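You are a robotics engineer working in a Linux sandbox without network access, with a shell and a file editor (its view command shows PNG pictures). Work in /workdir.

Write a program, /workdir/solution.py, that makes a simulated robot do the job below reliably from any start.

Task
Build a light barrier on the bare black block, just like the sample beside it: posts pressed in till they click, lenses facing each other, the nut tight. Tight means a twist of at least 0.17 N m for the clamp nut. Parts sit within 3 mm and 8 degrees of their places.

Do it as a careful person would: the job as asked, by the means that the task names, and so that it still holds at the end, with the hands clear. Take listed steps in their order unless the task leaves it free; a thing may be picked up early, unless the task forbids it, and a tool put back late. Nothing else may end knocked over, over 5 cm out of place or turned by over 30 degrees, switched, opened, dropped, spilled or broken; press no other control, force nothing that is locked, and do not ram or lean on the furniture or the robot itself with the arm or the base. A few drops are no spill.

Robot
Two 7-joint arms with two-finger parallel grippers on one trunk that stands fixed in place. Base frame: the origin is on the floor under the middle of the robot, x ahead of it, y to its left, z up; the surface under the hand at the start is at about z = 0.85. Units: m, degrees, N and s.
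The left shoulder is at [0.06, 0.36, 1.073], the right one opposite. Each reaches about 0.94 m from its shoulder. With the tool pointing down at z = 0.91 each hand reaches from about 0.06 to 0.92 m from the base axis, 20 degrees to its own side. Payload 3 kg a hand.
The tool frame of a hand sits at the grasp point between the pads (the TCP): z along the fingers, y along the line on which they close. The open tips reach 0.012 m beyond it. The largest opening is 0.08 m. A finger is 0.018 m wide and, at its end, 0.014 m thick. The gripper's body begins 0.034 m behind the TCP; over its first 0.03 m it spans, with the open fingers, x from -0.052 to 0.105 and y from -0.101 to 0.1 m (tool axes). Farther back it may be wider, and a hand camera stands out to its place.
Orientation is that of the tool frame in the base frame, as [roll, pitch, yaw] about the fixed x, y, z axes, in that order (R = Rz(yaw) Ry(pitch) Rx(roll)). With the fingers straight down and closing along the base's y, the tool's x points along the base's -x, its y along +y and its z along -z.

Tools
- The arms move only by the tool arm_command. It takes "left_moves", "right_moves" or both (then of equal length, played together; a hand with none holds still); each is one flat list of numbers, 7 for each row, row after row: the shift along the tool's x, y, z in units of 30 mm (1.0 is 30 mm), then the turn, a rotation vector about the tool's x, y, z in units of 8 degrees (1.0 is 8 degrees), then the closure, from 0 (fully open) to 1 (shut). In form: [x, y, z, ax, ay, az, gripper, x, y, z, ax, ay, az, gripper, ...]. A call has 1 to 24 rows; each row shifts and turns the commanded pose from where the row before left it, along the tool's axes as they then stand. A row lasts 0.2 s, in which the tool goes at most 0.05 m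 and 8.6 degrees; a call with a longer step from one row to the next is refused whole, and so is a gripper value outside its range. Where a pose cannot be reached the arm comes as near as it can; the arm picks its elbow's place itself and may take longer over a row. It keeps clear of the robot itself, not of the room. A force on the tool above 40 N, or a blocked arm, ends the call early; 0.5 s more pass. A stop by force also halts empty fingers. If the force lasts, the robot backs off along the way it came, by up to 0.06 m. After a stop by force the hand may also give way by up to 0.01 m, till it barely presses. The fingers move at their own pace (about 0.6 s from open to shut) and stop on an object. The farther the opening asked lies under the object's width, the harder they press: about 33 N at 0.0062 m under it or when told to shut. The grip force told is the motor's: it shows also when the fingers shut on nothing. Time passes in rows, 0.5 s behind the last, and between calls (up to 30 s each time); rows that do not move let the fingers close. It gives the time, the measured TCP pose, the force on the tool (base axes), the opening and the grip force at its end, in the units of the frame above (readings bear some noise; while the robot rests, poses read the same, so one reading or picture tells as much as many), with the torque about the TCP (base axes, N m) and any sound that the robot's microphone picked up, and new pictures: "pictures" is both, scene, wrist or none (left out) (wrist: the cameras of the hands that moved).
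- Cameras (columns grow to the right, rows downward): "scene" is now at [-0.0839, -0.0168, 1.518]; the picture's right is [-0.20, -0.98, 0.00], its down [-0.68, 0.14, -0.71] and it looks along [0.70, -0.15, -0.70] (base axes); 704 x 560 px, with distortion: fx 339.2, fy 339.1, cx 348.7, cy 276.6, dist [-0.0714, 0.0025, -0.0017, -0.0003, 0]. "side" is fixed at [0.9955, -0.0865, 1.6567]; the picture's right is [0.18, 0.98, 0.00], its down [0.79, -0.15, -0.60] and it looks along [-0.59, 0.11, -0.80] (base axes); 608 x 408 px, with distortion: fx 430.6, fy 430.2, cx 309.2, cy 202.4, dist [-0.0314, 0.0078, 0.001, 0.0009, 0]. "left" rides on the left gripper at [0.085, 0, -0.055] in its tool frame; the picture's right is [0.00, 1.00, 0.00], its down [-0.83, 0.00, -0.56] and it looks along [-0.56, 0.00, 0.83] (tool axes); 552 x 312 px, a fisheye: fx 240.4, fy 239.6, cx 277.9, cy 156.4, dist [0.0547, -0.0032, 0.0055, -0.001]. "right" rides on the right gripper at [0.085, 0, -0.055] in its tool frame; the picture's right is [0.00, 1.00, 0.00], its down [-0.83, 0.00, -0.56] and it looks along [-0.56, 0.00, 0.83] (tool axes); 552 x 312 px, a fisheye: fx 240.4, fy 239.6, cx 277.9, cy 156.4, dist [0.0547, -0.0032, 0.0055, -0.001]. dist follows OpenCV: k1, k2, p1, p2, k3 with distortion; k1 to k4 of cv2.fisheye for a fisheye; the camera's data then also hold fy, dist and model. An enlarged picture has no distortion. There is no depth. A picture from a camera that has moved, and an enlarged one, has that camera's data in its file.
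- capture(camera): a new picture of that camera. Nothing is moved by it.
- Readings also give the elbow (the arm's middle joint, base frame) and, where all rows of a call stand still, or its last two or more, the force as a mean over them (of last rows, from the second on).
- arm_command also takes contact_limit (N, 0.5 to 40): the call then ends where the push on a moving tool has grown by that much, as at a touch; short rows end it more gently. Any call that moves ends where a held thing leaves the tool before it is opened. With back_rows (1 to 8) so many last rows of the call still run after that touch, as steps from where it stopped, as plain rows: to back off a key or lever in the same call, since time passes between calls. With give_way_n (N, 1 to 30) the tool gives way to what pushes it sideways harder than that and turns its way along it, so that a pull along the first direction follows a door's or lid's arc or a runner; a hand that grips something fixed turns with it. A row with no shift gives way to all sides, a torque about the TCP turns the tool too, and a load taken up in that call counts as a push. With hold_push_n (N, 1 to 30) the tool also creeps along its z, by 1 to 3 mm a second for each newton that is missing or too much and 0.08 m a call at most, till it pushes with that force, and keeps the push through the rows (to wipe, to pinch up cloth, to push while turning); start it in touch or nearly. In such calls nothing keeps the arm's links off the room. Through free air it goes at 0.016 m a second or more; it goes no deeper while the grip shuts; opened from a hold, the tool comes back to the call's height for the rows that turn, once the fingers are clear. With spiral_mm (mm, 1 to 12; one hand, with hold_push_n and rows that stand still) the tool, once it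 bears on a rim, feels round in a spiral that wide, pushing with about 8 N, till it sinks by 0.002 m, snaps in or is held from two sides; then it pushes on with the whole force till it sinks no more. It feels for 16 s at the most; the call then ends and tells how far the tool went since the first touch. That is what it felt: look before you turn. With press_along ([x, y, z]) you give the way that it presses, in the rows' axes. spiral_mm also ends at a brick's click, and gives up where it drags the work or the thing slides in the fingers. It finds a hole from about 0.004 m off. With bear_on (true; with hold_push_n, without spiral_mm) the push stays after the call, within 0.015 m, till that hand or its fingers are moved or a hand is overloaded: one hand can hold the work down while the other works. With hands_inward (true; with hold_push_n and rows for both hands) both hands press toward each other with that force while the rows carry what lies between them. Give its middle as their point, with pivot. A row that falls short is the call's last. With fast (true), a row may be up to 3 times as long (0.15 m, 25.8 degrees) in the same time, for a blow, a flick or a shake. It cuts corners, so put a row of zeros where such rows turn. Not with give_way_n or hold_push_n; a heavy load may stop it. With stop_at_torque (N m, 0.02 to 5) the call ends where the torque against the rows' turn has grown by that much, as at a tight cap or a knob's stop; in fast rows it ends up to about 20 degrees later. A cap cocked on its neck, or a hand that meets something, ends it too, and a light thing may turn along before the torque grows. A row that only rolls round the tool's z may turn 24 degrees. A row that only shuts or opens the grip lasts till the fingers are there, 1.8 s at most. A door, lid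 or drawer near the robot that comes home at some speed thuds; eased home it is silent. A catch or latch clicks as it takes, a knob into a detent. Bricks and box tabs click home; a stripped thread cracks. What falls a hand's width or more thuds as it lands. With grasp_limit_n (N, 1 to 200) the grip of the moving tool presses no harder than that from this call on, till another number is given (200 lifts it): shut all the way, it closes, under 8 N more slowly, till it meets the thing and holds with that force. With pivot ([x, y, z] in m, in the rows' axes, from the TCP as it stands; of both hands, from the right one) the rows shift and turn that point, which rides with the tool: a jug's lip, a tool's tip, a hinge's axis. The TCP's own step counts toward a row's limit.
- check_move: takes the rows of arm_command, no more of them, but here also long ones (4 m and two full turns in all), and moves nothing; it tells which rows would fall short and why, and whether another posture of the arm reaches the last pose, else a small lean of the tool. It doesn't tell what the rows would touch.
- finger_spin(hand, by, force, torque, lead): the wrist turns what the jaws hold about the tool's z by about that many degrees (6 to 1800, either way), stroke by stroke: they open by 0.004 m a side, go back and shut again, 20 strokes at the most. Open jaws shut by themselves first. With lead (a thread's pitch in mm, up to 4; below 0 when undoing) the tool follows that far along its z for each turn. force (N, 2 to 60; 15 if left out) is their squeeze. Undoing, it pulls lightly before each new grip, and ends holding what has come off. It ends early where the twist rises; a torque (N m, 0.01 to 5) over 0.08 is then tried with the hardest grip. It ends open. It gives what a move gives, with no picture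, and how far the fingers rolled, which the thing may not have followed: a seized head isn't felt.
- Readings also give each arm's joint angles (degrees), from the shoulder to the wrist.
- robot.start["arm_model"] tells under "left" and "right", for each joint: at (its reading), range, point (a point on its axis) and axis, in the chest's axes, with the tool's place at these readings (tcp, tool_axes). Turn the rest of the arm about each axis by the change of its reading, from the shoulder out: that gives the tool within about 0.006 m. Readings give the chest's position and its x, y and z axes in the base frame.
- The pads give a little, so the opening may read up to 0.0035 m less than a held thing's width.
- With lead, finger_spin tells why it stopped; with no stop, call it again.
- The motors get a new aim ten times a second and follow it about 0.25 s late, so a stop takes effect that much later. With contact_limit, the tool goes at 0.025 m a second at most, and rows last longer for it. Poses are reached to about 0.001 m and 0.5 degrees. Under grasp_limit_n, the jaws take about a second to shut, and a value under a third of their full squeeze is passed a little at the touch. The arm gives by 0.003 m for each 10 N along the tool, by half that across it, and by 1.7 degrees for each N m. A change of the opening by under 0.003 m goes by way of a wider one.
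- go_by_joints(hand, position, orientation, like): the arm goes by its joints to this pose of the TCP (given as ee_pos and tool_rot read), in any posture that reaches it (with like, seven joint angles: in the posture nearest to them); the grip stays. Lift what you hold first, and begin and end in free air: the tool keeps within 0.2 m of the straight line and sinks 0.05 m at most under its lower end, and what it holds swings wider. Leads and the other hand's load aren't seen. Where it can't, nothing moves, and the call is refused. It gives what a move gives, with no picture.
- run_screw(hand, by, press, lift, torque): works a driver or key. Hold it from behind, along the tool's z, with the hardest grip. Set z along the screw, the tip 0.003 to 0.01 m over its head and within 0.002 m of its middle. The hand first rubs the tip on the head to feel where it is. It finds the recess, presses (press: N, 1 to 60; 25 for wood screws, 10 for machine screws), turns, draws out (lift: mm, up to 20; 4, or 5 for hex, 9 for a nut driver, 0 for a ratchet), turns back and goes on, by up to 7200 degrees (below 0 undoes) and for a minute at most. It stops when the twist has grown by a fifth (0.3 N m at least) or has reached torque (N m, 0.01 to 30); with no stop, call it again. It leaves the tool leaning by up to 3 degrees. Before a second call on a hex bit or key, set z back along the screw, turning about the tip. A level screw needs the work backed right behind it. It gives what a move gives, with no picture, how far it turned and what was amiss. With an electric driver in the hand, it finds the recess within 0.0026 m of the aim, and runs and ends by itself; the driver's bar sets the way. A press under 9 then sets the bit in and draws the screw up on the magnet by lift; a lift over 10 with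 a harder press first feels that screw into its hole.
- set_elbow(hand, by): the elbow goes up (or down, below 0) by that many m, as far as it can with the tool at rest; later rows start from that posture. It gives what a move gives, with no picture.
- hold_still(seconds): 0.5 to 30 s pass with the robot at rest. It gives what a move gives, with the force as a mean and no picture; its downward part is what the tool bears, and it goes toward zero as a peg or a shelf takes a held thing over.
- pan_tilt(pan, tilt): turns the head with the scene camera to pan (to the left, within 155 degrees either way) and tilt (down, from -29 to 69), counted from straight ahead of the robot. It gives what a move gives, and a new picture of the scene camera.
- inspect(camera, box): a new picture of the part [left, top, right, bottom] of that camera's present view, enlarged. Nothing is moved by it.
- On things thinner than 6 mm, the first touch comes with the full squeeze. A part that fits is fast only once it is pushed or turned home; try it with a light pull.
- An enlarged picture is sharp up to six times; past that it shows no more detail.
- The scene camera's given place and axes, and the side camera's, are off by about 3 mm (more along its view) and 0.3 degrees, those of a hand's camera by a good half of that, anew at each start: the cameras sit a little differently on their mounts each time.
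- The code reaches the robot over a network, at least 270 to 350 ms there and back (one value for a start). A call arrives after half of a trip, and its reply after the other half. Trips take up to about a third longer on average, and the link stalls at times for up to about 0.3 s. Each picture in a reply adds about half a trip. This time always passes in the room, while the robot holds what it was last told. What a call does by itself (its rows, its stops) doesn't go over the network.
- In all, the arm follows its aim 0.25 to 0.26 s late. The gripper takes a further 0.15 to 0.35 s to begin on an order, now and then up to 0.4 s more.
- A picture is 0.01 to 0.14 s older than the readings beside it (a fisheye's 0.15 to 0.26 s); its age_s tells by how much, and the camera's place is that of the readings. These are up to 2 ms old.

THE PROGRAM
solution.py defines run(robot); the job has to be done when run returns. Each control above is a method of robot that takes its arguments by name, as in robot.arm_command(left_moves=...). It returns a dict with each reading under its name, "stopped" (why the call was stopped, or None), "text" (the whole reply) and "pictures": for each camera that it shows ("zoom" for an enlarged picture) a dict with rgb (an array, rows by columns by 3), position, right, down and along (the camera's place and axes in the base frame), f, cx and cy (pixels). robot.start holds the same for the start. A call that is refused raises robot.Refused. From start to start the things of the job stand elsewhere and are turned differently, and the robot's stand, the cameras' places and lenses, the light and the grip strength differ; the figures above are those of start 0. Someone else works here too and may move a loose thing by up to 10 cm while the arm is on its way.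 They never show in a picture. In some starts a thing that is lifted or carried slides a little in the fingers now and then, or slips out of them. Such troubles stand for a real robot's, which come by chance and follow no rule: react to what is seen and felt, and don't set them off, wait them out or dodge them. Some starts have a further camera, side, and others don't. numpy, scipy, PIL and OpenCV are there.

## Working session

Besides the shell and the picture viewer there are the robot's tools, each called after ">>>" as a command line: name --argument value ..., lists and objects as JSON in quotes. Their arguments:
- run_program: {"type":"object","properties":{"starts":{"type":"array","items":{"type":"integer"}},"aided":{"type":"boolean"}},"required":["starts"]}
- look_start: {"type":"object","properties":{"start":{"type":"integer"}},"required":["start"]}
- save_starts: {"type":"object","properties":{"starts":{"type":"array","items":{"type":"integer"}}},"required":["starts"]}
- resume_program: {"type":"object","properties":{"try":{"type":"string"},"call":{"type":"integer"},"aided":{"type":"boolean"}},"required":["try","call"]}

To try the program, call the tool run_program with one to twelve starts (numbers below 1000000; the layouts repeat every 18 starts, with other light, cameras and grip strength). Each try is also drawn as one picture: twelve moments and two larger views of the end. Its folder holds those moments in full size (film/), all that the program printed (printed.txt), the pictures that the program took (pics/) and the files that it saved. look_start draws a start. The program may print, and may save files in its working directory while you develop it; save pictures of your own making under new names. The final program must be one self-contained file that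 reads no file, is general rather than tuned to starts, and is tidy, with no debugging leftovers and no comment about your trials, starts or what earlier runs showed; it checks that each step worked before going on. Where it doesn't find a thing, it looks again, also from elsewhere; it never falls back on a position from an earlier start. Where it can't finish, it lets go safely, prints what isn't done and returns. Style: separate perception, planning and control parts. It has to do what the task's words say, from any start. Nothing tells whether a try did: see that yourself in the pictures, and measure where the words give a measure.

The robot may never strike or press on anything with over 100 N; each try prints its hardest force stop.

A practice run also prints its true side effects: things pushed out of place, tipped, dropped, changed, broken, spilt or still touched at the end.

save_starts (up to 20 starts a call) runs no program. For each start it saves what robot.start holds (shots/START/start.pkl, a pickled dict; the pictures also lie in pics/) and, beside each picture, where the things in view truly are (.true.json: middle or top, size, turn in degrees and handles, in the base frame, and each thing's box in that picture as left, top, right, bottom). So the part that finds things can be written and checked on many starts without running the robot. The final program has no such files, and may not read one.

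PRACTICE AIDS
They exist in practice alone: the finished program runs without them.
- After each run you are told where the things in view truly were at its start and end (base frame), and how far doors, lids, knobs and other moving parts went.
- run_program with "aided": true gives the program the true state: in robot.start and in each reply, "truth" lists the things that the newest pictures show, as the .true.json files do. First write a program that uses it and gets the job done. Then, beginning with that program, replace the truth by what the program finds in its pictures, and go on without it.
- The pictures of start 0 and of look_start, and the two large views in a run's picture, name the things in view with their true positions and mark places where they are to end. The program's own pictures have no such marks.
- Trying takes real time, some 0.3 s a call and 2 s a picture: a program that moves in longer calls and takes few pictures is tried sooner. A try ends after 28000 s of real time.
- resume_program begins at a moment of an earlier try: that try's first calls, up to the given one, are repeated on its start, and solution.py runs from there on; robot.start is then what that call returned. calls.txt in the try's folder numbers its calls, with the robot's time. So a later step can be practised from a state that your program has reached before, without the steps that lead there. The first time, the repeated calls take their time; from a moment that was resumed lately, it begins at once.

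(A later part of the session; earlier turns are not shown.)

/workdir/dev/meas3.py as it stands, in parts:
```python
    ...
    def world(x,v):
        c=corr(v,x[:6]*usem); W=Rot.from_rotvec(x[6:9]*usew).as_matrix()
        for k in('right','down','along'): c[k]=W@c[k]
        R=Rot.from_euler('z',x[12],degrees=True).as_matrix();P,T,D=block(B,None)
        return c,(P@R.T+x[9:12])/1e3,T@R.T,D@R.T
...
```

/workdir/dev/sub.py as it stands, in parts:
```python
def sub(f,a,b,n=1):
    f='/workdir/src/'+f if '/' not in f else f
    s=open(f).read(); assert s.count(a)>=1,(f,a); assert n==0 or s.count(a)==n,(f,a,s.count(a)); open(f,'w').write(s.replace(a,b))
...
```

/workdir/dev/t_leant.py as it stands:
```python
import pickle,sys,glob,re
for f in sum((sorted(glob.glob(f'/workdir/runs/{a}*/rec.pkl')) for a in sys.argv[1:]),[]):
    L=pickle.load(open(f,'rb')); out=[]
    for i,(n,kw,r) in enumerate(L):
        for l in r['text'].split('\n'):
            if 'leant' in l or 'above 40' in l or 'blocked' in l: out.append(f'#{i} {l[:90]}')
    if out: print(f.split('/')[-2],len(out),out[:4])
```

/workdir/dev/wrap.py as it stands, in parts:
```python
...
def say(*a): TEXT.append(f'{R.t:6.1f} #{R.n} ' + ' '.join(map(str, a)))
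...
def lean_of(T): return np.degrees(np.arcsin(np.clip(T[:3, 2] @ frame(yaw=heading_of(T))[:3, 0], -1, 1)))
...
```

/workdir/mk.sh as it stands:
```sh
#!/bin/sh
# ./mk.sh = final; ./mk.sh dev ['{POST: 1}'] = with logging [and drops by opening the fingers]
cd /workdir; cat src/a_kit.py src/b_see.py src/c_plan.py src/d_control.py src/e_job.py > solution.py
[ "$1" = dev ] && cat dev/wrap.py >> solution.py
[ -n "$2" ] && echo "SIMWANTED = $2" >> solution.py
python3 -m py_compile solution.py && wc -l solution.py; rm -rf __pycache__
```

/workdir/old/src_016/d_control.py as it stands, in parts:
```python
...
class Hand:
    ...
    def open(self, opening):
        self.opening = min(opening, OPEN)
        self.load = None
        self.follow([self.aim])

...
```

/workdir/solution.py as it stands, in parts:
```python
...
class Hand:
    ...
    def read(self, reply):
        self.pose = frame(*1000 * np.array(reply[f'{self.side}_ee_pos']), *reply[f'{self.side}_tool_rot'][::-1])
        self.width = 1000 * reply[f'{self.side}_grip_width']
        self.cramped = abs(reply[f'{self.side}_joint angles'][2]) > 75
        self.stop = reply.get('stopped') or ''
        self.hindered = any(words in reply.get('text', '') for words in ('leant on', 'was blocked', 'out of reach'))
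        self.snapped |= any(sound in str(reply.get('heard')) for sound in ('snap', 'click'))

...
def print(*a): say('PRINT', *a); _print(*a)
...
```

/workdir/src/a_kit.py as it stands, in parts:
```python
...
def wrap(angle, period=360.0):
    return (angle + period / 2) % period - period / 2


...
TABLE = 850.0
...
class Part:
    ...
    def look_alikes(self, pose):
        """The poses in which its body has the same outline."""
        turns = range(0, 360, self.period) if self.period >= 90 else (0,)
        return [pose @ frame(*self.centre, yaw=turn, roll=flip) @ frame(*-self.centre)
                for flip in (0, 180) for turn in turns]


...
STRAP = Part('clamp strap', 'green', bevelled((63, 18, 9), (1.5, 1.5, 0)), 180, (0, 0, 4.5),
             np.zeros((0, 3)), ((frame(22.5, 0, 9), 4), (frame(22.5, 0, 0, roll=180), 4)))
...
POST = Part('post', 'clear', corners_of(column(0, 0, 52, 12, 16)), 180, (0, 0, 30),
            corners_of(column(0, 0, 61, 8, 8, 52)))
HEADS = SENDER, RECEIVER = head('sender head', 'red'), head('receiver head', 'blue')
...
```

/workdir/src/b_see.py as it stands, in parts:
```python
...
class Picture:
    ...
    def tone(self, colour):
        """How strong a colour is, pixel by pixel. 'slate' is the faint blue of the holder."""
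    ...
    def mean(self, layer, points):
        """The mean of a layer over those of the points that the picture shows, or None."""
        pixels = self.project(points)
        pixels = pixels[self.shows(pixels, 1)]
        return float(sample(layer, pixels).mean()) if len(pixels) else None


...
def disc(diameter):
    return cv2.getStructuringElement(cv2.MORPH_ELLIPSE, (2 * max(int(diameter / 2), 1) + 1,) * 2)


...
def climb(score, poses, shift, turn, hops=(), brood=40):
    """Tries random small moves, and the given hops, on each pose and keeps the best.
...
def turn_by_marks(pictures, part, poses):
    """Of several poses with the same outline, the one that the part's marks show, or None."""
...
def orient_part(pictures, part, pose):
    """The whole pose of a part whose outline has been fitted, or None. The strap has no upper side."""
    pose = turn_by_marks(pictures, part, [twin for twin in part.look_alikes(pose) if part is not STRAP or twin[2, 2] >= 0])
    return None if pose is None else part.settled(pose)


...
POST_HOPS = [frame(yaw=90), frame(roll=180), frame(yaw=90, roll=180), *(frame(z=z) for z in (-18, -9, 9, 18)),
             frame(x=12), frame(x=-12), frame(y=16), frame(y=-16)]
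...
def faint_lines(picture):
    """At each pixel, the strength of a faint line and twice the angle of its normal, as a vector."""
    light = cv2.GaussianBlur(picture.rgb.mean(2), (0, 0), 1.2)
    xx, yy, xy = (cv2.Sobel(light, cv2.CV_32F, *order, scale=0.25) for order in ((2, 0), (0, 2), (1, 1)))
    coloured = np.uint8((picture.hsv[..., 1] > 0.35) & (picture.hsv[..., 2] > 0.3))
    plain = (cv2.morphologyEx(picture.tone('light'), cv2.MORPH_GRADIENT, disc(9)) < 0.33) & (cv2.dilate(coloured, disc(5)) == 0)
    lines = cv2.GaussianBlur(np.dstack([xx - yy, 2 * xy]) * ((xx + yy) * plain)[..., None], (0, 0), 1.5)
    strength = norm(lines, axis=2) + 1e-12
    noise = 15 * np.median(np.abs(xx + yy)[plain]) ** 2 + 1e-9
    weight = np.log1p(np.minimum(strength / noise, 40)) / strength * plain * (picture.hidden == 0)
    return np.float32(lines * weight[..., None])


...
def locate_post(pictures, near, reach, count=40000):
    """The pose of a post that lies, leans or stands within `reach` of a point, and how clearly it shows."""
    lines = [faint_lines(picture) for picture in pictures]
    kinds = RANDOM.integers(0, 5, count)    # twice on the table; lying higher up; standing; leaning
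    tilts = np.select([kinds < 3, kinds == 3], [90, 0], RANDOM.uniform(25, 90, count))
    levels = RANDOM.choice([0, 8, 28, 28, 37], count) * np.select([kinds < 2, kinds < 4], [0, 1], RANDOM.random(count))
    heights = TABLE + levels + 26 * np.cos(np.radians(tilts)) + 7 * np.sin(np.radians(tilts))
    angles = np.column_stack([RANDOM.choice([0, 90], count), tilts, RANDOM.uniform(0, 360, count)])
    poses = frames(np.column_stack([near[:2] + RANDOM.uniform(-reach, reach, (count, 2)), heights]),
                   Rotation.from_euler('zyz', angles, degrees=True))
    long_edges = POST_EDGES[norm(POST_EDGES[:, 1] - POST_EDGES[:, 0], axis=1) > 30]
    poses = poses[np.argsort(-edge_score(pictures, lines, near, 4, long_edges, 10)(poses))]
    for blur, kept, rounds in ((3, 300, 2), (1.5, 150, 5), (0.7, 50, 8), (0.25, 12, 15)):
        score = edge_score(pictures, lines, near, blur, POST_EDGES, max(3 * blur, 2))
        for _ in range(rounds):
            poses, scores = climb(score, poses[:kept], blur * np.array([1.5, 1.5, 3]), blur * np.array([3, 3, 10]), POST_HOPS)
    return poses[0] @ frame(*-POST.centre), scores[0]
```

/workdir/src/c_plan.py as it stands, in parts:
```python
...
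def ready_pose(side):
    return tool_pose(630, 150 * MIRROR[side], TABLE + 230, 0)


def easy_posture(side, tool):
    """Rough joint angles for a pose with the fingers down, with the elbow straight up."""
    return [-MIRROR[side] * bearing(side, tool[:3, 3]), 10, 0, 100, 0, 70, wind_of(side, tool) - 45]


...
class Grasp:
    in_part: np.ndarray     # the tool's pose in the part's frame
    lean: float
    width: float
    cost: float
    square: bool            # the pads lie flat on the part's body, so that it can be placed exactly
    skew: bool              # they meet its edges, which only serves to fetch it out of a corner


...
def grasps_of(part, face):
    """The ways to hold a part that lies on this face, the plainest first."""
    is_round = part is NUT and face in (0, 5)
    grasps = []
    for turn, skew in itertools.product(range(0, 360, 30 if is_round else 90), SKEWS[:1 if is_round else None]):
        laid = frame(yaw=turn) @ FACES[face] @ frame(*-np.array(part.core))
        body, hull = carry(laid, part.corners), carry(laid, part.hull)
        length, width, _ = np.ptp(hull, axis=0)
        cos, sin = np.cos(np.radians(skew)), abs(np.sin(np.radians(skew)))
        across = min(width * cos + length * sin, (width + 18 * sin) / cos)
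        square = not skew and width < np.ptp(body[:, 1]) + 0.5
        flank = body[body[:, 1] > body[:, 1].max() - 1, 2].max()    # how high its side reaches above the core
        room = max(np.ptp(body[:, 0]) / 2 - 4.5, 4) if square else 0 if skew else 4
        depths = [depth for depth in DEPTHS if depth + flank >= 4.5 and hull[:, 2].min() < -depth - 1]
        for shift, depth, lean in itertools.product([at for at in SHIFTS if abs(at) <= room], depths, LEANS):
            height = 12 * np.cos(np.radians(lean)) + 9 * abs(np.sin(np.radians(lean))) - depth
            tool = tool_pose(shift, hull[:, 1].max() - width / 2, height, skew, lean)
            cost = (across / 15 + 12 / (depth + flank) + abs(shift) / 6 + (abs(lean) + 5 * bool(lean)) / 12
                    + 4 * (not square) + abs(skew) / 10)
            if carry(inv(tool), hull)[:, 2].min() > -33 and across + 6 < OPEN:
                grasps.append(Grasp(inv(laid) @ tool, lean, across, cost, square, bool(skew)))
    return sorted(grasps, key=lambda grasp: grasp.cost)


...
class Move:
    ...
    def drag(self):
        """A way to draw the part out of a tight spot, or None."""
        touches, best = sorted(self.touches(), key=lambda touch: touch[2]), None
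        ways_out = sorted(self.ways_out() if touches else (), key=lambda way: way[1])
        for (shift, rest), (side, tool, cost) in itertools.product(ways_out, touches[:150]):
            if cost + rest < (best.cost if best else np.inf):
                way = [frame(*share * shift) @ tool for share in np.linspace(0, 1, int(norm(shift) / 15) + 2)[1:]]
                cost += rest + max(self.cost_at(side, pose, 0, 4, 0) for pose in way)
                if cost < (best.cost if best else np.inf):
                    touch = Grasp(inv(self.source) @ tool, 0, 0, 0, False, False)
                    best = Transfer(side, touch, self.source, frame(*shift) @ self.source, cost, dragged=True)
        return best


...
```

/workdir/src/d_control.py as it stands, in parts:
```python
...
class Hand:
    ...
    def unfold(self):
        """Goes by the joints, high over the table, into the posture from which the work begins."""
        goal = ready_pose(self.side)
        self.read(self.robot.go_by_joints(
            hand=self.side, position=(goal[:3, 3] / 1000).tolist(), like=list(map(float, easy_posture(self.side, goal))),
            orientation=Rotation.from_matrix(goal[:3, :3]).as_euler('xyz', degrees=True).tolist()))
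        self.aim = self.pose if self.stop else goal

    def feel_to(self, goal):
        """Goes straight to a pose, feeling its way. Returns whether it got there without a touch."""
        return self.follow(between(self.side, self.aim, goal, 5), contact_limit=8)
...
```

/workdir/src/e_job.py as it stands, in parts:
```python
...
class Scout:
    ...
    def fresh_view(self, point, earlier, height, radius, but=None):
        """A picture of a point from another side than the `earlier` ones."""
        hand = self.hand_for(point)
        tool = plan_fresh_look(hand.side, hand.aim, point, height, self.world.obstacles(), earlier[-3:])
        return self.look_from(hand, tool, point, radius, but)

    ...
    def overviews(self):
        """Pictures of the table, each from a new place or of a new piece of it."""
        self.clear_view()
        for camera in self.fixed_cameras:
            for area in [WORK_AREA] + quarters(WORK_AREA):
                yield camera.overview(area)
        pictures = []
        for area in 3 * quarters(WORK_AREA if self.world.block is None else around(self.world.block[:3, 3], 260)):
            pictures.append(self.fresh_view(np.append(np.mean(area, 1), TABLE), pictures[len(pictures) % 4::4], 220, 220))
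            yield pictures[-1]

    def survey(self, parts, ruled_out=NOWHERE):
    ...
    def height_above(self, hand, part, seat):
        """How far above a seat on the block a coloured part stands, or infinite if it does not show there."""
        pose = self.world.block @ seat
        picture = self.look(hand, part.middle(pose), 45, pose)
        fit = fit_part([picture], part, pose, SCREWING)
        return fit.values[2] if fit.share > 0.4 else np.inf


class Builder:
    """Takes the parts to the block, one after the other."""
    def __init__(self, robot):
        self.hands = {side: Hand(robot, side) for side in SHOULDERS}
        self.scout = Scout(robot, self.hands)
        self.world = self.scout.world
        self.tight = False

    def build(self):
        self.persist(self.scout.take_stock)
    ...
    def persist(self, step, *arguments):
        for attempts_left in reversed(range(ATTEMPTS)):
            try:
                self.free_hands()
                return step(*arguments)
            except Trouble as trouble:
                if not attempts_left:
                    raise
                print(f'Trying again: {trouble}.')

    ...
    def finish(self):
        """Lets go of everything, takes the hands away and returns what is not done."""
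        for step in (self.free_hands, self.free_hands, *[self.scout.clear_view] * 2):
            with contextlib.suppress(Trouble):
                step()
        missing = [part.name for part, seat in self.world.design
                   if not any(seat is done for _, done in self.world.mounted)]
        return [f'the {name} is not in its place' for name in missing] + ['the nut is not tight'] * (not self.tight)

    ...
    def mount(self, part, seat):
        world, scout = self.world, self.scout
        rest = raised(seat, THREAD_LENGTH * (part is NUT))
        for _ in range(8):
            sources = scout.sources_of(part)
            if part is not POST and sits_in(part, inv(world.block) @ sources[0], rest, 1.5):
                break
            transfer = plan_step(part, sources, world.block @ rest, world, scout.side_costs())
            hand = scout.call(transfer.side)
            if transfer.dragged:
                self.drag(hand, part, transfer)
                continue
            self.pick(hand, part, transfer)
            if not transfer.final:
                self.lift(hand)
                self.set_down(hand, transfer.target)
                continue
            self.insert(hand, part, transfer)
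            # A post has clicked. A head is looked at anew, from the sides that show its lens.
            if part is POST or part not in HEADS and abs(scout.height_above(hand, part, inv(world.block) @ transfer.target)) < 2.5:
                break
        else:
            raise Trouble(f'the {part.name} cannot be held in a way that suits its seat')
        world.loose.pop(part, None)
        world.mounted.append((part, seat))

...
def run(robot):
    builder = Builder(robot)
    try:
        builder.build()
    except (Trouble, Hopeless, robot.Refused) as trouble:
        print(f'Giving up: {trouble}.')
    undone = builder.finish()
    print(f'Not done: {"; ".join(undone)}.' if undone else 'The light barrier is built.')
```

```bash
cd /workdir; cat dev/wrap.py; ls runs/024_start0 runs/024_start0/film; grep -n -i "drag" runs/024_start*/log.txt | cut -c1-260 | head -30
```

```text
# ---------------- dev only ----------------
import pickle, time, traceback
np.set_printoptions(precision=1, suppress=True, linewidth=200)
LOG, TEXT, REPLAY = [], [], False
TNAME = {AMPLIFIER: 'fibre amplifier', STRAP: 'clamp strap', NUT: 'clamp nut', SENDER: 'sender head', RECEIVER: 'receiver head', POST: 'acrylic post'}
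class Rec:
    def __init__(s, robot):
        s._r = robot; s.start = robot.start; s.Refused = robot.Refused; s.truth = []; s.t = 0
        s._keep('start', {}, robot.start)
    def _keep(s, name, kw, r):
        s.t = r.get('t', s.t)
        if r.get('pictures'): s.truth = r.get('truth') or []
        if REPLAY: return
        c = dict(r); c['pictures'] = {}
        for k, v in (r.get('pictures') or {}).items():
            v = dict(v); v['sum'] = int(v.pop('rgb').sum()); c['pictures'][k] = v
        LOG.append((name, kw, c))
    def __getattr__(s, name):
        f = getattr(s._r, name)
        def g(**kw):
            r = f(**kw); s._keep(name, kw, r); s.n += 1
            extra = [l[:110] for l in r['text'].split('\n') if 'heard' in l]
            if name != 'inspect' and (r.get('stopped') or extra):
                o = {k: v for k, v in kw.items() if 'moves' not in k and k != 'press_along'}
                say('   ', o, (r.get('stopped') or '')[:150], extra)
            return r
        return g
    n = 0
R = None
def say(*a): TEXT.append(f'{R.t:6.1f} #{R.n} ' + ' '.join(map(str, a)))
def terr(name, pose, mid, per=360):
    c = carry(pose, mid); ts = [t for t in R.truth if t['name'] == name and 'centre' in t]
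    if not ts: return '?'
    t = min(ts, key=lambda t: norm(np.array(t['centre']) * 1e3 - c))
    return f"{c - np.array(t['centre']) * 1e3} {wrap(yaw_of(pose) - t.get('yaw', 0), per):.1f}" + (f" tilt {t['tilt']}" if t.get('tilt') else '')
def perr(part, pose):
    return terr(TNAME[part], pose, part.box.mean(0), 15 if part is NUT else 180 if part is POST else 360)
def hook(owner, name, after):
    get = (lambda: owner[name]) if isinstance(owner, dict) else (lambda: getattr(owner, name))
    try: f = get()
    except (KeyError, AttributeError): return
    def g(*a, **k):
        try: r = f(*a, **k)
        except Trouble as e:
            if not getattr(e, 'said', 0): say('TROUBLE', name, e); e.said = 1
            raise
        m = after(r, *a, **k)
        if m: say(name, m)
        return r
    owner.__setitem__(name, g) if isinstance(owner, dict) else setattr(owner, name, g)
G = globals()
def berr(w): return terr('barrier block', w.block, [0, 0, 34])
def lean_of(T): return np.degrees(np.arcsin(np.clip(T[:3, 2] @ frame(yaw=heading_of(T))[:3, 0], -1, 1)))
QUIET = [0]
def quiet(owner, name):
    f = owner[name] if isinstance(owner, dict) else getattr(owner, name)
    def g(*a, **k):
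        QUIET[0] += 1
        try: return f(*a, **k)
        finally: QUIET[0] -= 1
    owner.__setitem__(name, g) if isinstance(owner, dict) else setattr(owner, name, g)
for n in ('locate_part', 'locate_block', 'read_sample'): quiet(G, n)
quiet(Scout, 'note_neighbours')
_plan_step = plan_step
def plan_step(part, sources, seat, world, side_costs):
    if SIMDROPS.get('drag', 0) > 0 and part is POST and POST in world.loose and tilt_of(sources[0]) > 60:
        move = Move(part, sources[0], seat, world, side_costs); ways = list(move.ways_out())
        move.ways_out = lambda: [w for w in ways if norm(w[0]) > 25]
        drag = move.drag()
        if drag:
            SIMDROPS['drag'] -= 1
            return drag
    return _plan_step(part, sources, seat, world, side_costs)
hook(G, 'fit_camera_mount', lambda r, *a, **k: f'{np.round(r.values[:6] * [1, 1, 1, 10, 10, 10], 1)} {r.share:.2f}')
for n in ('fit_block', 'locate_block'):
    hook(G, n, lambda r, *a, **k: not QUIET[0] and f"{r.values} {r.share:.2f} n{r.matched} err {terr('barrier block', r.pose, [0, 0, 34])}")
hook(G, 'fit_holder', lambda r, *a, **k: f"{r.share:.2f} n{r.matched} err {terr('post holder', r.pose, [0, 0, 10], 180)}")
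hook(G, 'fit_part', lambda r, p, part, *a, **k: not QUIET[0] and f'{part.colour} {r.values} {r.share:.2f} err {perr(part, r.pose)}')
hook(G, 'fit_held', lambda r, p, part, *a, **k: f'{part.colour} {r.values} {r.share:.2f} err {perr(part, r.pose)}')
hook(G, 'locate_part', lambda r, s, part: f'{part.colour} n{len(s)} {r.share:.2f} tilt {tilt_of(r.pose):.0f}')
hook(G, 'locate_post', lambda r, p, near, reach, *a: f'near {near} reach {reach} score {r[1]:.0f} tilt {tilt_of(r[0]):.0f} at {POST.middle(r[0])} err {perr(POST, r[0])}')
hook(G, 'plan_step', lambda r, part, src, seat, *a, **k: r and f'{part.name} {r.side} cost {r.cost:.1f} lean {r.grasp.lean:.0f} tilt {180 - tilt_of(r.target @ r.grasp.in_part):.0f} at {r.grasp.in_part[:3, 3]} {"" if r.final else "DRAG " + str((r.target - r.source)[:2, 3]) + str(part.middle(r.source)) if r.dragged else "RELAY"}')
hook(Scout, 'survey', lambda r, s, *a: ' '.join(f'{p.colour}{P[:2, 3]}' for p, P in s.world.loose.items()))
hook(Scout, 'take_stock', lambda r, s: f'shift {s.scene.shift} bare {len(s.world.bare_table)} block {berr(s.world)} {s.calibrated}')
hook(Scout, 'examine_sample', lambda r, s: terr('sample barrier', s.world.sample, [0, 0, 50]) + str([p.colour for p, _ in s.world.design]))
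hook(Scout, 'examine_part', lambda r, s, part: f'{part.colour} face {face_of(r)} tilt {tilt_of(r):.0f} err {perr(part, r)}')
hook(Scout, 'examine_post', lambda r, s: f'face {face_of(r)} tilt {tilt_of(r):.0f} err {perr(POST, r)}')
hook(Scout, 'height_above', lambda r, s, h, part, seat: f'{part.colour} {r:.1f} err {perr(part, s.world.block @ seat)}')
hook(Scout, 'examine_load', lambda r, s, h, *a, **k: h.load and f'w{h.width:.1f} true-off {perr(h.load[0], h.pose @ h.load[1])}')
for n in ('examine_holder', 'examine_block', 'calibrate', 'view', 'recheck'): hook(Scout, n, lambda *a, **k: None)
for n in ('drag', 'pick', 'insert', 'set_down', 'tighten_nut', 'run_nut_down', 'mount'): hook(Builder, n, lambda *a, **k: 'done')
hook(Hand, 'can_reach', lambda r, *a, **k: not r and 'NO')
hook(Hand, 'press', lambda r, h, *a, **k: f'{a} snap {h.snapped} z {(h.pose @ h.load[1])[2, 3] - TABLE if h.load else 0:.1f}')
hook(Hand, 'settle', lambda r, h, g, *a, **k: (apart(g, h.pose) > 1 or twist(g, h.pose) > 0.8) and f'left {h.pose[:3, 3] - g[:3, 3]} {twist(g, h.pose):.1f}')
hook(Hand, 'twist_against', lambda r, h, t, a, st: f'{t} -> {r:d} wind {wind_of(h.side, h.pose):.0f} w{h.width:.1f} nut {[(t["centre"][2], t["yaw"]) for t in R.truth if t["name"] == "clamp nut"]}')
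SIMDROPS = {}
_travel = Hand.travel
def sim_travel(h, goal, obstacles):
    part = h.load and h.load[0]
    if part and SIMDROPS.get(part, 0) > 0 and apart(h.aim, goal) > 60:
        SIMDROPS[part] -= 1
        corners = plan_route(h.side, h.aim, goal, obstacles, max(h.width, h.opening), h.load)
        poses = through(h.side, corners, 25, 8)[1:-1]
        n = int(SIMRNG.uniform(0.0, 0.7) * len(poses)) + 1
        h.follow(poses[:n])
        lost = (part, h.pose @ h.load[1]); h.load = None; h.opening = min(h.width + 14, OPEN)
        h.follow(poses[n:n + 2] or [h.aim]); h.lost = lost
        say('SIMDROP', part.name, lost[1][:3, 3])
        raise Trouble(f'the {part.name} slipped out of the fingers')
    return _travel(h, goal, obstacles)
Hand.travel = sim_travel
SIMRNG = None
def sim_plan(robot):
    global SIMRNG
    SIMRNG = np.random.default_rng(int(robot.start['pictures']['scene']['rgb'].sum()) % 100000)
    SIMDROPS.update(SIMWANTED)
SIMWANTED = {}
_run = run
_print = print
def print(*a): say('PRINT', *a); _print(*a)
def run(robot):
    global R
    sim_plan(robot); R = Rec(robot)
    try: _run(R)
    except Exception:
        say(traceback.format_exc()); _print(traceback.format_exc()[-600:])
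    _print('t', R.t, 'calls', R.n)
    if not REPLAY:
        pickle.dump(LOG, open('rec.pkl', 'wb')); open('log.txt', 'w').write('\n'.join(TEXT) + '\n')
runs/024_start0:
calls.txt
film
film.png
log.txt
pics
printed.txt
rec.pkl
solution.py

runs/024_start0/film:
00_0s.png
01_21s.png
02_69s.png
03_112s.png
04_161s.png
05_205s.png
06_288s.png
07_355s.png
08_509s.png
09_636s.png
10_813s.png
11_815s.png
runs/024_start0/log.txt:106: 451.8 #221 plan_step post right cost 6.0 lean 0 tilt 0 at [18.  0. 26.] DRAG [19.6 20. ][589.3  45.6 856. ]
runs/024_start0/log.txt:109: 492.8 #228 drag done
runs/024_start13/log.txt:110: 429.6 #226 plan_step post left cost 11.6 lean 0 tilt 0 at [-18.   -5.6  26. ] DRAG [ 68.6 -41.1][538.7  18.6 856. ]
runs/024_start13/log.txt:113: 481.5 #233 drag done
runs/024_start5/log.txt:101: 425.5 #216 plan_step post left cost 6.7 lean 0 tilt 0 at [-18.    5.6  26. ] DRAG [ 39.5 -69.6][585.2 191.4 856. ]
runs/024_start5/log.txt:105: 464.4 #221 drag done
runs/024_start8/log.txt:111: 481.5 #244 plan_step post left cost 10.3 lean 0 tilt 24 at [-22.7  -7.9  26. ] DRAG [ 22.6 -16.5][641.9 110.1 856. ]
runs/024_start8/log.txt:115: 518.2 #250 drag done
```

```bash
cd /workdir; timeout 100 python3 dev/t_leant.py 024 | cut -c1-250 | head -30; grep -h "locate_post" runs/024_start*/log.txt | cut -c1-200 | head -60
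```

```text
 363.3 #188 locate_post near [587.8   4.4 875. ] reach 100 score 137 tilt 1 at [579.9  11.8 876.2] err [-0.1 -0.1  0.7] -1.2
 386.2 #196 locate_post near [579.9  11.8 876.2] reach 20 score 206 tilt 0 at [580.2  12.2 876.4] err [0.2 0.2 0.9] 1.2
 428.9 #213 locate_post near [580.4  12.  875. ] reach 100 score 230 tilt 91 at [589.2  45.8 857. ] err [0.4 0.5 0.9] -26.8 tilt 90
 451.8 #221 locate_post near [589.2  45.8 857. ] reach 20 score 382 tilt 90 at [589.3  45.6 856.4] err [0.4 0.4 0.4] 72.5 tilt 90
 513.3 #238 locate_post near [608.9  65.6 875. ] reach 100 score 195 tilt 90 at [604.8  61.6 856.3] err [-0.1 -0.5  0.3] -79.7 tilt 90
 540.1 #247 locate_post near [604.8  61.6 856.3] reach 20 score 378 tilt 90 at [605.4  61.8 856.2] err [ 0.6 -0.4  0.2] -15.3 tilt 90
 386.5 #212 locate_post near [580.6  13.8 875. ] reach 100 score 127 tilt 0 at [571.4  36.5 877. ] err [0.4 0.5 1.5] 0.2
 412.3 #221 locate_post near [571.4  36.5 877. ] reach 20 score 286 tilt 0 at [570.9  36.7 876.3] err [-0.1  0.7  0.8] 0.4
 370.2 #209 locate_post near [580.9  89.6 875. ] reach 100 score 207 tilt 0 at [567.3 137.6 904.1] err [ 0.3 -0.4  0.6] 0.1
 400.9 #219 locate_post near [567.3 137.6 904.1] reach 20 score 198 tilt 0 at [567.1 137.7 904.1] err [ 0.1 -0.3  0.6] -0.9
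 406.6 #218 locate_post near [539.1  57.  875. ] reach 100 score 204 tilt 90 at [539.4  18.7 855.3] err [ 0.5  1.  -0.7] 14.9 tilt 90
 429.6 #226 locate_post near [539.4  18.7 855.3] reach 20 score 389 tilt 90 at [538.7  18.6 856.4] err [-0.2  0.9  0.4] -1.4 tilt 90
 501.1 #243 locate_post near [607.3 -22.6 875. ] reach 100 score 148 tilt 90 at [598.1 -18.6 857.2] err [ 0.2 -0.3  1.2] -83.5 tilt 90
 530.5 #252 locate_post near [598.1 -18.6 857.2] reach 20 score 345 tilt 90 at [597.7 -18.1 856.7] err [-0.1  0.2  0.7] -88.7 tilt 90
 587.7 #274 locate_post near [642.8 -51.9 875. ] reach 100 score 222 tilt 88 at [642.3 -51.5 856.8] err [0.5 0.7 1. ] 31.8 tilt 90
 608.6 #282 locate_post near [642.3 -51.5 856.8] reach 20 score 383 tilt 91 at [642.3 -51.6 856.6] err [0.4 0.6 0.5] 66.5 tilt 90
 668.9 #306 locate_post near [606.8 -39.9 875. ] reach 100 score 191 tilt 1 at [610.  -40.7 875.6] err [0.  0.2 0.1] 0.5
 693.9 #314 locate_post near [610.  -40.7 875.6] reach 20 score 246 tilt 0 at [610.2 -39.9 875.7] err [0.2 1.  0.2] -0.7
 542.6 #278 locate_post near [736.6  -9.7 875. ] reach 100 score 71 tilt 13 at [739.1 -16.5 883.2] err [ 2.7 -4.6 -0.4] -1.2
 567.5 #286 locate_post near [739.1 -16.5 883.2] reach 20 score 116 tilt 1 at [736.1 -10.6 883.8] err [0.2 0.4 0.3] -1.4
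 460.2 #231 locate_post near [751.1 -56.8 875. ] reach 100 score 163 tilt 1 at [736.1 -27.6 876.4] err [-0.   0.4  0.9] -1.0
 490.4 #240 locate_post near [736.1 -27.6 876.4] reach 20 score 200 tilt 0 at [735.8 -27.8 876. ] err [-0.2  0.1  0.5] 0.9
 397.4 #207 locate_post near [595.8 130.  875. ] reach 100 score 218 tilt 91 at [585.  191.6 856. ] err [-0.5 -0.1 -0.1] 78.1 tilt 90
 425.5 #216 locate_post near [585.  191.6 856. ] reach 20 score 336 tilt 90 at [585.2 191.4 855.9] err [-0.2 -0.4 -0. ] -82.9 tilt 90
 484.7 #231 locate_post near [624.7 121.8 875. ] reach 100 score 147 tilt 89 at [622.5 130.4 855.4] err [ 0.  -0.4 -0.5] 79.2 tilt 90
 514.4 #240 locate_post near [622.5 130.4 855.4] reach 20 score 318 tilt 90 at [622.  130.7 856.1] err [-0.4 -0.   0. ] 70.3 tilt 90
 577.8 #261 locate_post near [527.2  34.9 875. ] reach 100 score 161 tilt 91 at [525.9  35.4 856. ] err [-0.   0.2 -0.1] -17.8 tilt 90
 602.0 #269 locate_post near [525.9  35.4 856. ] reach 20 score 347 tilt 89 at [526.5  35.7 856. ] err [0.6 0.5 0. ] 63.8 tilt 90
 662.5 #293 locate_post near [455.2  10.9 875. ] reach 100 score 197 tilt 1 at [458.3   9.1 876.2] err [0.3 0.1 0.7] -0.8
 684.5 #301 locate_post near [458.3   9.1 876.2] reach 20 score 429 tilt 0 at [458.4   8.9 876.3] err [ 0.3 -0.1  0.8] -0.8
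 450.0 #234 locate_post near [594.9 111.8 875. ] reach 100 score 216 tilt 90 at [642.  109.9 856.2] err [-0.3 -0.7  0.2] 11.3 tilt 90
 481.5 #244 locate_post near [642.  109.9 856.2] reach 20 score 301 tilt 90 at [641.9 110.1 855.7] err [-0.4 -0.5 -0.4] -38.1 tilt 90
 537.5 #260 locate_post near [664.6  93.6 875. ] reach 100 score 168 tilt 91 at [660.8  95.2 855.4] err [ 0.5 -0.4 -0.6] -12.7 tilt 90
 563.1 #269 locate_post near [660.8  95.2 855.4] reach 20 score 334 tilt 91 at [660.5  95.8 856.1] err [0.2 0.1 0. ] -22.7 tilt 90
 632.1 #294 locate_post near [504.2  -9.2 875. ] reach 100 score 195 tilt 1 at [501.4  -8.  876.4] err [-0.5 -0.9  0.9] -1.7
 657.9 #302 locate_post near [501.4  -8.  876.4] reach 20 score 287 tilt 0 at [501.5  -7.9 875.9] err [-0.6 -0.9  0.4] 1.1
```

View /workdir/runs/024_start14/film.png

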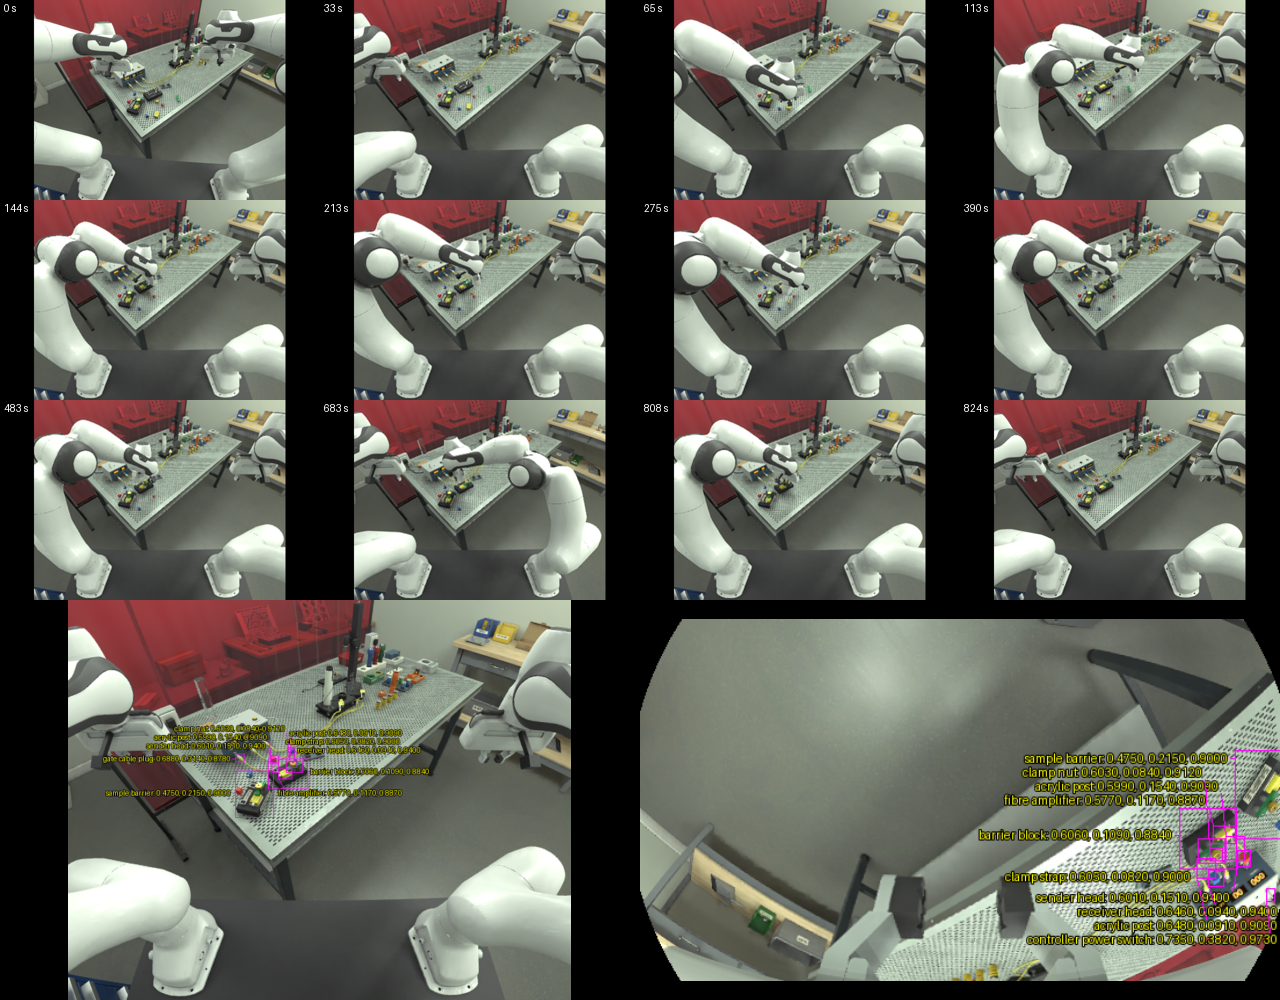

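```bash
cd /workdir; cat runs/024_start14/printed.txt; grep -h "twist_against 0.2" runs/024_start*/log.txt | cut -c1-150; awk 'length > 120 {print FILENAME": "FNR": "length}' src/*.py
```

```text
Trying again: the clamp nut slipped out of the fingers.
Trying again: the clamp nut slipped out of the fingers.
Trying again: the post slipped out of the fingers.
The light barrier is built.
t 823.8 calls 421
 791.5 #375 twist_against 0.28 -> 1 wind 7 w22.7 nut [(0.912, -30.0)]
 805.2 #384 twist_against 0.28 -> 1 wind 9 w22.7 nut [(0.912, -30.0)]
 615.9 #337 twist_against 0.28 -> 0 wind -64 w23.1 nut [(0.912, -43.0)]
 628.8 #342 twist_against 0.28 -> 0 wind -64 w23.2 nut [(0.912, -43.0)]
 642.0 #347 twist_against 0.28 -> 0 wind -64 w22.8 nut [(0.912, -43.0)]
 648.8 #352 twist_against 0.25 -> 1 wind -98 w22.9 nut [(0.912, -43.0)]
 665.3 #361 twist_against 0.25 -> 0 wind -64 w23.1 nut [(0.912, -43.0)]
 671.9 #366 twist_against 0.22 -> 1 wind -97 w22.8 nut [(0.912, -43.0)]
 610.5 #334 twist_against 0.28 -> 1 wind 36 w22.8 nut [(0.912, 58.0)]
 621.3 #343 twist_against 0.28 -> 1 wind 67 w22.7 nut [(0.912, 58.0)]
 914.9 #433 twist_against 0.28 -> 1 wind 76 w22.9 nut [(0.912, -103.0)]
 922.2 #437 twist_against 0.28 -> 1 wind 71 w22.5 nut [(0.912, -103.0)]
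 808.3 #411 twist_against 0.28 -> 1 wind 41 w22.6 nut [(0.912, 2.0)]
 814.6 #416 twist_against 0.28 -> 1 wind 68 w22.7 nut [(0.912, 2.0)]
 765.7 #371 twist_against 0.28 -> 1 wind -112 w22.3 nut [(0.912, 86.0)]
 777.2 #376 twist_against 0.28 -> 1 wind -116 w22.8 nut [(0.912, 86.0)]
1077.7 #493 twist_against 0.28 -> 1 wind 57 w22.7 nut [(0.912, 169.0)]
1086.8 #499 twist_against 0.28 -> 1 wind 60 w22.2 nut [(0.912, 169.0)]
 937.3 #450 twist_against 0.28 -> 1 wind 47 w22.7 nut [(0.912, -174.0)]
 944.7 #456 twist_against 0.28 -> 1 wind 68 w22.8 nut [(0.912, -174.0)]
src/b_see.py: 626: 123
src/b_see.py: 653: 128
src/b_see.py: 703: 126
src/d_control.py: 74: 121
src/e_job.py: 85: 122
src/e_job.py: 408: 131
```

```bash
cd /workdir; cat dev/sub.py; ./mk.sh; python3 - <<'E'
import ast, re, collections
src=open('solution.py').read()
t=ast.parse(src)
names=collections.Counter(n.id for n in ast.walk(t) if isinstance(n,ast.Name) and isinstance(n.ctx,ast.Load))
attrs=collections.Counter(n.attr for n in ast.walk(t) if isinstance(n,ast.Attribute) and isinstance(n.ctx,ast.Load))
for n in t.body:
    if isinstance(n,(ast.FunctionDef,ast.ClassDef)) and not names[n.name]: print('unused',n.name)
    if isinstance(n,ast.Assign):
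        for x in ast.walk(n):
            if isinstance(x,ast.Name) and isinstance(x.ctx,ast.Store) and not names[x.id]: print('unused const',x.id)
    if isinstance(n,(ast.Import,ast.ImportFrom)):
        for a in n.names:
            if not names[a.asname or a.name]: print('unused import',a.name)
    if isinstance(n,ast.ClassDef):
        for m in n.body:
            if isinstance(m,ast.FunctionDef) and not attrs[m.name] and not m.name.startswith('__'): print('unused method',n.name,m.name)
            if isinstance(m,ast.AnnAssign) and not attrs[m.target.id]: print('unused field',n.name,m.target.id)
for n in ast.walk(t):
    if isinstance(n,ast.Attribute) and isinstance(n.ctx,ast.Store) and not attrs[n.attr]: print('unused attr',n.attr)
    if isinstance(n,ast.FunctionDef):
        loads={x.id for x in ast.walk(n) if isinstance(x,ast.Name) and isinstance(x.ctx,ast.Load)}
        for a in n.args.args:
            if a.arg not in loads and a.arg!='self' and not a.arg.startswith('_'): print('unused arg',n.name,a.arg)
        for x in ast.walk(n):
            if isinstance(x,ast.Name) and isinstance(x.ctx,ast.Store) and x.id not in loads and x.id!='_': print('unused local',n.name,x.id)
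E
```

```text
def sub(f,a,b,n=1):
    f='/workdir/src/'+f if '/' not in f else f
    s=open(f).read(); assert s.count(a)>=1,(f,a); assert n==0 or s.count(a)==n,(f,a,s.count(a)); open(f,'w').write(s.replace(a,b))
def cut(f,a,b,new):
    """replace from the start of a up to the start of b"""
    f='/workdir/src/'+f if '/' not in f else f
    s=open(f).read(); assert s.count(a)==1,(f,a,s.count(a)); i=s.index(a); j=s.index(b,i+1); open(f,'w').write(s[:i]+new+s[j:])
2314 solution.py
unused field Grasp lean
unused run
```

```bash
cd /workdir/dev; PYTHONPATH=. python3 - <<'E'
from sub import *
sub('b_see.py', """    pose = turn_by_marks(pictures, part, [twin for twin in part.look_alikes(pose) if part is not STRAP or twin[2, 2] >= 0])
""", """    twins = [twin for twin in part.look_alikes(pose) if part is not STRAP or twin[2, 2] >= 0]
    pose = turn_by_marks(pictures, part, twins)
""")
sub('b_see.py', """    plain = (cv2.morphologyEx(picture.tone('light'), cv2.MORPH_GRADIENT, disc(9)) < 0.33) & (cv2.dilate(coloured, disc(5)) == 0)
""", """    contrast = cv2.morphologyEx(picture.tone('light'), cv2.MORPH_GRADIENT, disc(9))
    plain = (contrast < 0.33) & (cv2.dilate(coloured, disc(5)) == 0)
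""")
sub('b_see.py', """        for _ in range(rounds):
            poses, scores = climb(score, poses[:kept], blur * np.array([1.5, 1.5, 3]), blur * np.array([3, 3, 10]), POST_HOPS)
""", """        shift, turn = blur * np.array([(1.5, 1.5, 3), (3, 3, 10)])
        for _ in range(rounds):
            poses, scores = climb(score, poses[:kept], shift, turn, POST_HOPS)
""")
sub('d_control.py', """        goal = ready_pose(self.side)
        self.read(self.robot.go_by_joints(
            hand=self.side, position=(goal[:3, 3] / 1000).tolist(), like=list(map(float, easy_posture(self.side, goal))),
            orientation=Rotation.from_matrix(goal[:3, :3]).as_euler('xyz', degrees=True).tolist()))
        self.aim = self.pose if self.stop else goal
""", """        goal = ready_pose(self.side)
        with contextlib.suppress(self.robot.Refused):   # then the work begins from where the hand is
            self.read(self.robot.go_by_joints(
                hand=self.side, position=(goal[:3, 3] / 1000).tolist(),
                orientation=Rotation.from_matrix(goal[:3, :3]).as_euler('xyz', degrees=True).tolist(),
                like=[float(angle) for angle in easy_posture(self.side, goal)]))
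            self.aim = self.pose if self.stop else goal
""")
sub('e_job.py', """            pictures.append(self.fresh_view(np.append(np.mean(area, 1), TABLE), pictures[len(pictures) % 4::4], 220, 220))
            yield pictures[-1]
""", """            of_this_area = pictures[len(pictures) % 4::4]
            pictures.append(self.fresh_view(np.append(np.mean(area, 1), TABLE), of_this_area, 220, 220))
            yield pictures[-1]
""")
sub('e_job.py', """            # A post has clicked. A head is looked at anew, from the sides that show its lens.
            if part is POST or part not in HEADS and abs(scout.height_above(hand, part, inv(world.block) @ transfer.target)) < 2.5:
                break
""", """            if part in HEADS:   # it is looked at anew, from the sides that show its lens
                continue
            if part is POST or abs(scout.height_above(hand, part, inv(world.block) @ transfer.target)) < 2.5:
                break
""")
sub('c_plan.py', """    lean: float
    width: float""", """    width: float""")
sub('c_plan.py', "Grasp(inv(laid) @ tool, lean, across,", "Grasp(inv(laid) @ tool, across,")
sub('c_plan.py', "Grasp(inv(self.source) @ tool, 0, 0, 0, False, False)", "Grasp(inv(self.source) @ tool, width=0, cost=0, square=False, skew=False)")
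sub('/workdir/dev/wrap.py', "lean {r.grasp.lean:.0f}", "lean {lean_of(r.source @ r.grasp.in_part):.0f}")
E
cd ..; awk 'length > 120 {print FILENAME": "FNR": "length}' src/*.py; head -30 runs/024_start14/calls.txt | cut -c1-200; ls runs/024_start14/pics | head; ls runs/024_start14/pics | wc -l; df -h /workdir | tail -1
```

```text
1 1.8 s arm_command
2 4.2 s arm_command
3 5.5 s pan_tilt
4 6.0 s inspect
5 7.6 s pan_tilt
6 8.1 s inspect
7 13.9 s go_by_joints
8 19.4 s arm_command
9 19.7 s inspect
10 24.6 s arm_command
11 24.9 s inspect
12 27.5 s arm_command
13 27.8 s inspect
14 32.5 s arm_command
15 35.2 s go_by_joints
16 40.4 s arm_command
17 40.7 s inspect
18 44.5 s arm_command
19 44.8 s inspect
20 48.6 s arm_command
21 48.9 s inspect
22 51.5 s arm_command
23 51.8 s inspect
24 56.3 s arm_command
25 56.6 s inspect
26 60.8 s arm_command
27 61.1 s inspect
28 64.9 s arm_command
29 65.2 s inspect
30 72.2 s arm_command
000_left.json
000_left.png
000_right.json
000_right.png
000_scene.json
000_scene.png
000_side.json
000_side.png
003_scene.json
003_scene.png
212
/dev/vda        252G  3.6G   78G   5% /
```

```bash
cd /workdir/dev; PYTHONPATH=. python3 - <<'E'
from sub import *
sub('e_job.py', """        self.tight = False

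    def build""", """        self.setbacks = (Trouble, robot.Refused)
        self.tight = False

    def build""")
sub('e_job.py', """            except Trouble as trouble:
                if not attempts_left:""", """            except self.setbacks as trouble:
                if not attempts_left:""")
sub('e_job.py', """            with contextlib.suppress(Trouble):
                step()""", """            with contextlib.suppress(*self.setbacks):
                step()""")
sub('e_job.py', """    except (Trouble, Hopeless, robot.Refused) as trouble:
""", """    except Exception as trouble:    # whatever it is, the hands have to let go
""")
sub('/workdir/dev/wrap.py', "SIMDROPS = {}\n", """_build = Builder.build
def dev_build(s):
    try: _build(s)
    except Exception:
        say(traceback.format_exc()); raise
Builder.build = dev_build
SIMDROPS = {}
""")
E
cd ..; ./mk.sh dev; cd dev; PYTHONPATH=. timeout 550 python3 replay.py 024_start12 2>&1 | tail -5 | cut -c1-200; cat replay.py
```

```text
2458 solution.py
  File "/workdir/dev/replay.py", line 3, in <module>
    from rec import load,fill
  File "/workdir/dev/rec.py", line 1, in <module>
    import sys,pickle,glob,json,cv2,numpy as np
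ModuleNotFoundError: No module named 'cv2'
"""replay.py RUN_startS [upto]: runs the run's own solution.py on its record; dumps worlds and post views to dump/RUN.pkl"""
import sys,pickle,os,copy,numpy as np
from rec import load,fill
run=sys.argv[1]; upto=int(sys.argv[2]) if len(sys.argv)>2 else 10**6
L=load(run); G={'__name__':'sol'}
import types; m=types.ModuleType('sol'); sys.modules['sol']=m; G=m.__dict__
exec(open(f'/workdir/runs/{run}/solution.py').read(),G); G['REPLAY']=True
class End(BaseException): pass
class Fake:
    class Refused(Exception): pass
    def __init__(s): s.start=fill(L[0][2]); s.i=0
    def __getattr__(s,name):
        def g(**kw):
            s.i+=1
            if s.i>=len(L) or s.i>upto: raise End
            if L[s.i][0]!=name: print('diverged at',s.i); raise End
            return fill(copy.deepcopy(L[s.i][2]))
        return g
F=Fake(); D=[]
def wd(w): return dict(block=w.block,sample=w.sample,holder=w.holder,design=[(p.name,s) for p,s in w.design],mounted=[(p.name,s) for p,s in w.mounted],loose={p.name:s for p,s in w.loose.items()},stocked=list(w.stocked),clutter=w.clutter,bare_table=w.bare_table)
S=[None]
_i=G['Scout'].__init__
def init(s,*a): _i(s,*a); S[0]=s
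G['Scout'].__init__=init
_lp=G['locate_post']
def lp(pictures,near,reach,*a,**k):
    r=_lp(pictures,near,reach,*a,**k)
    idx=[i for i in range(F.i+1) if L[i][0]=='inspect'][-len(pictures):]
    D.append(dict(kind='post',call=F.i,idx=idx,near=near,reach=reach,pose=r[0],score=r[1],world=wd(S[0].world),cams=[p.camera for p in pictures],
        hidden=[np.packbits(p.hidden>0) for p in pictures],white=np.median(S[0].hands[L[idx[-1]][1]['camera']].camera.whites,0))); return r
G['locate_post']=lp
_ps=G['plan_step']
def ps(part,sources,seat,world,sc):
    D.append(dict(kind='plan',call=F.i,part=part.name,sources=sources,seat=seat,world=wd(world),side_costs=sc)); return _ps(part,sources,seat,world,sc)
G['plan_step']=ps
try: G['run'](F)
except End: pass
os.makedirs('dump',exist_ok=True); pickle.dump(D,open(f'dump/{run}.pkl','wb')); print(run,len(D),'to',F.i)
```

```bash
cd /workdir; echo $PYTHONPATH; ./mk.sh; python3 -c "
import solution; print(solution.run)"; rm -rf __pycache__; grep -c "dev only" solution.py; cp -r src old/src_025
```

```text
2321 solution.py
<function run at 0x7f6882e4b380>
0
```

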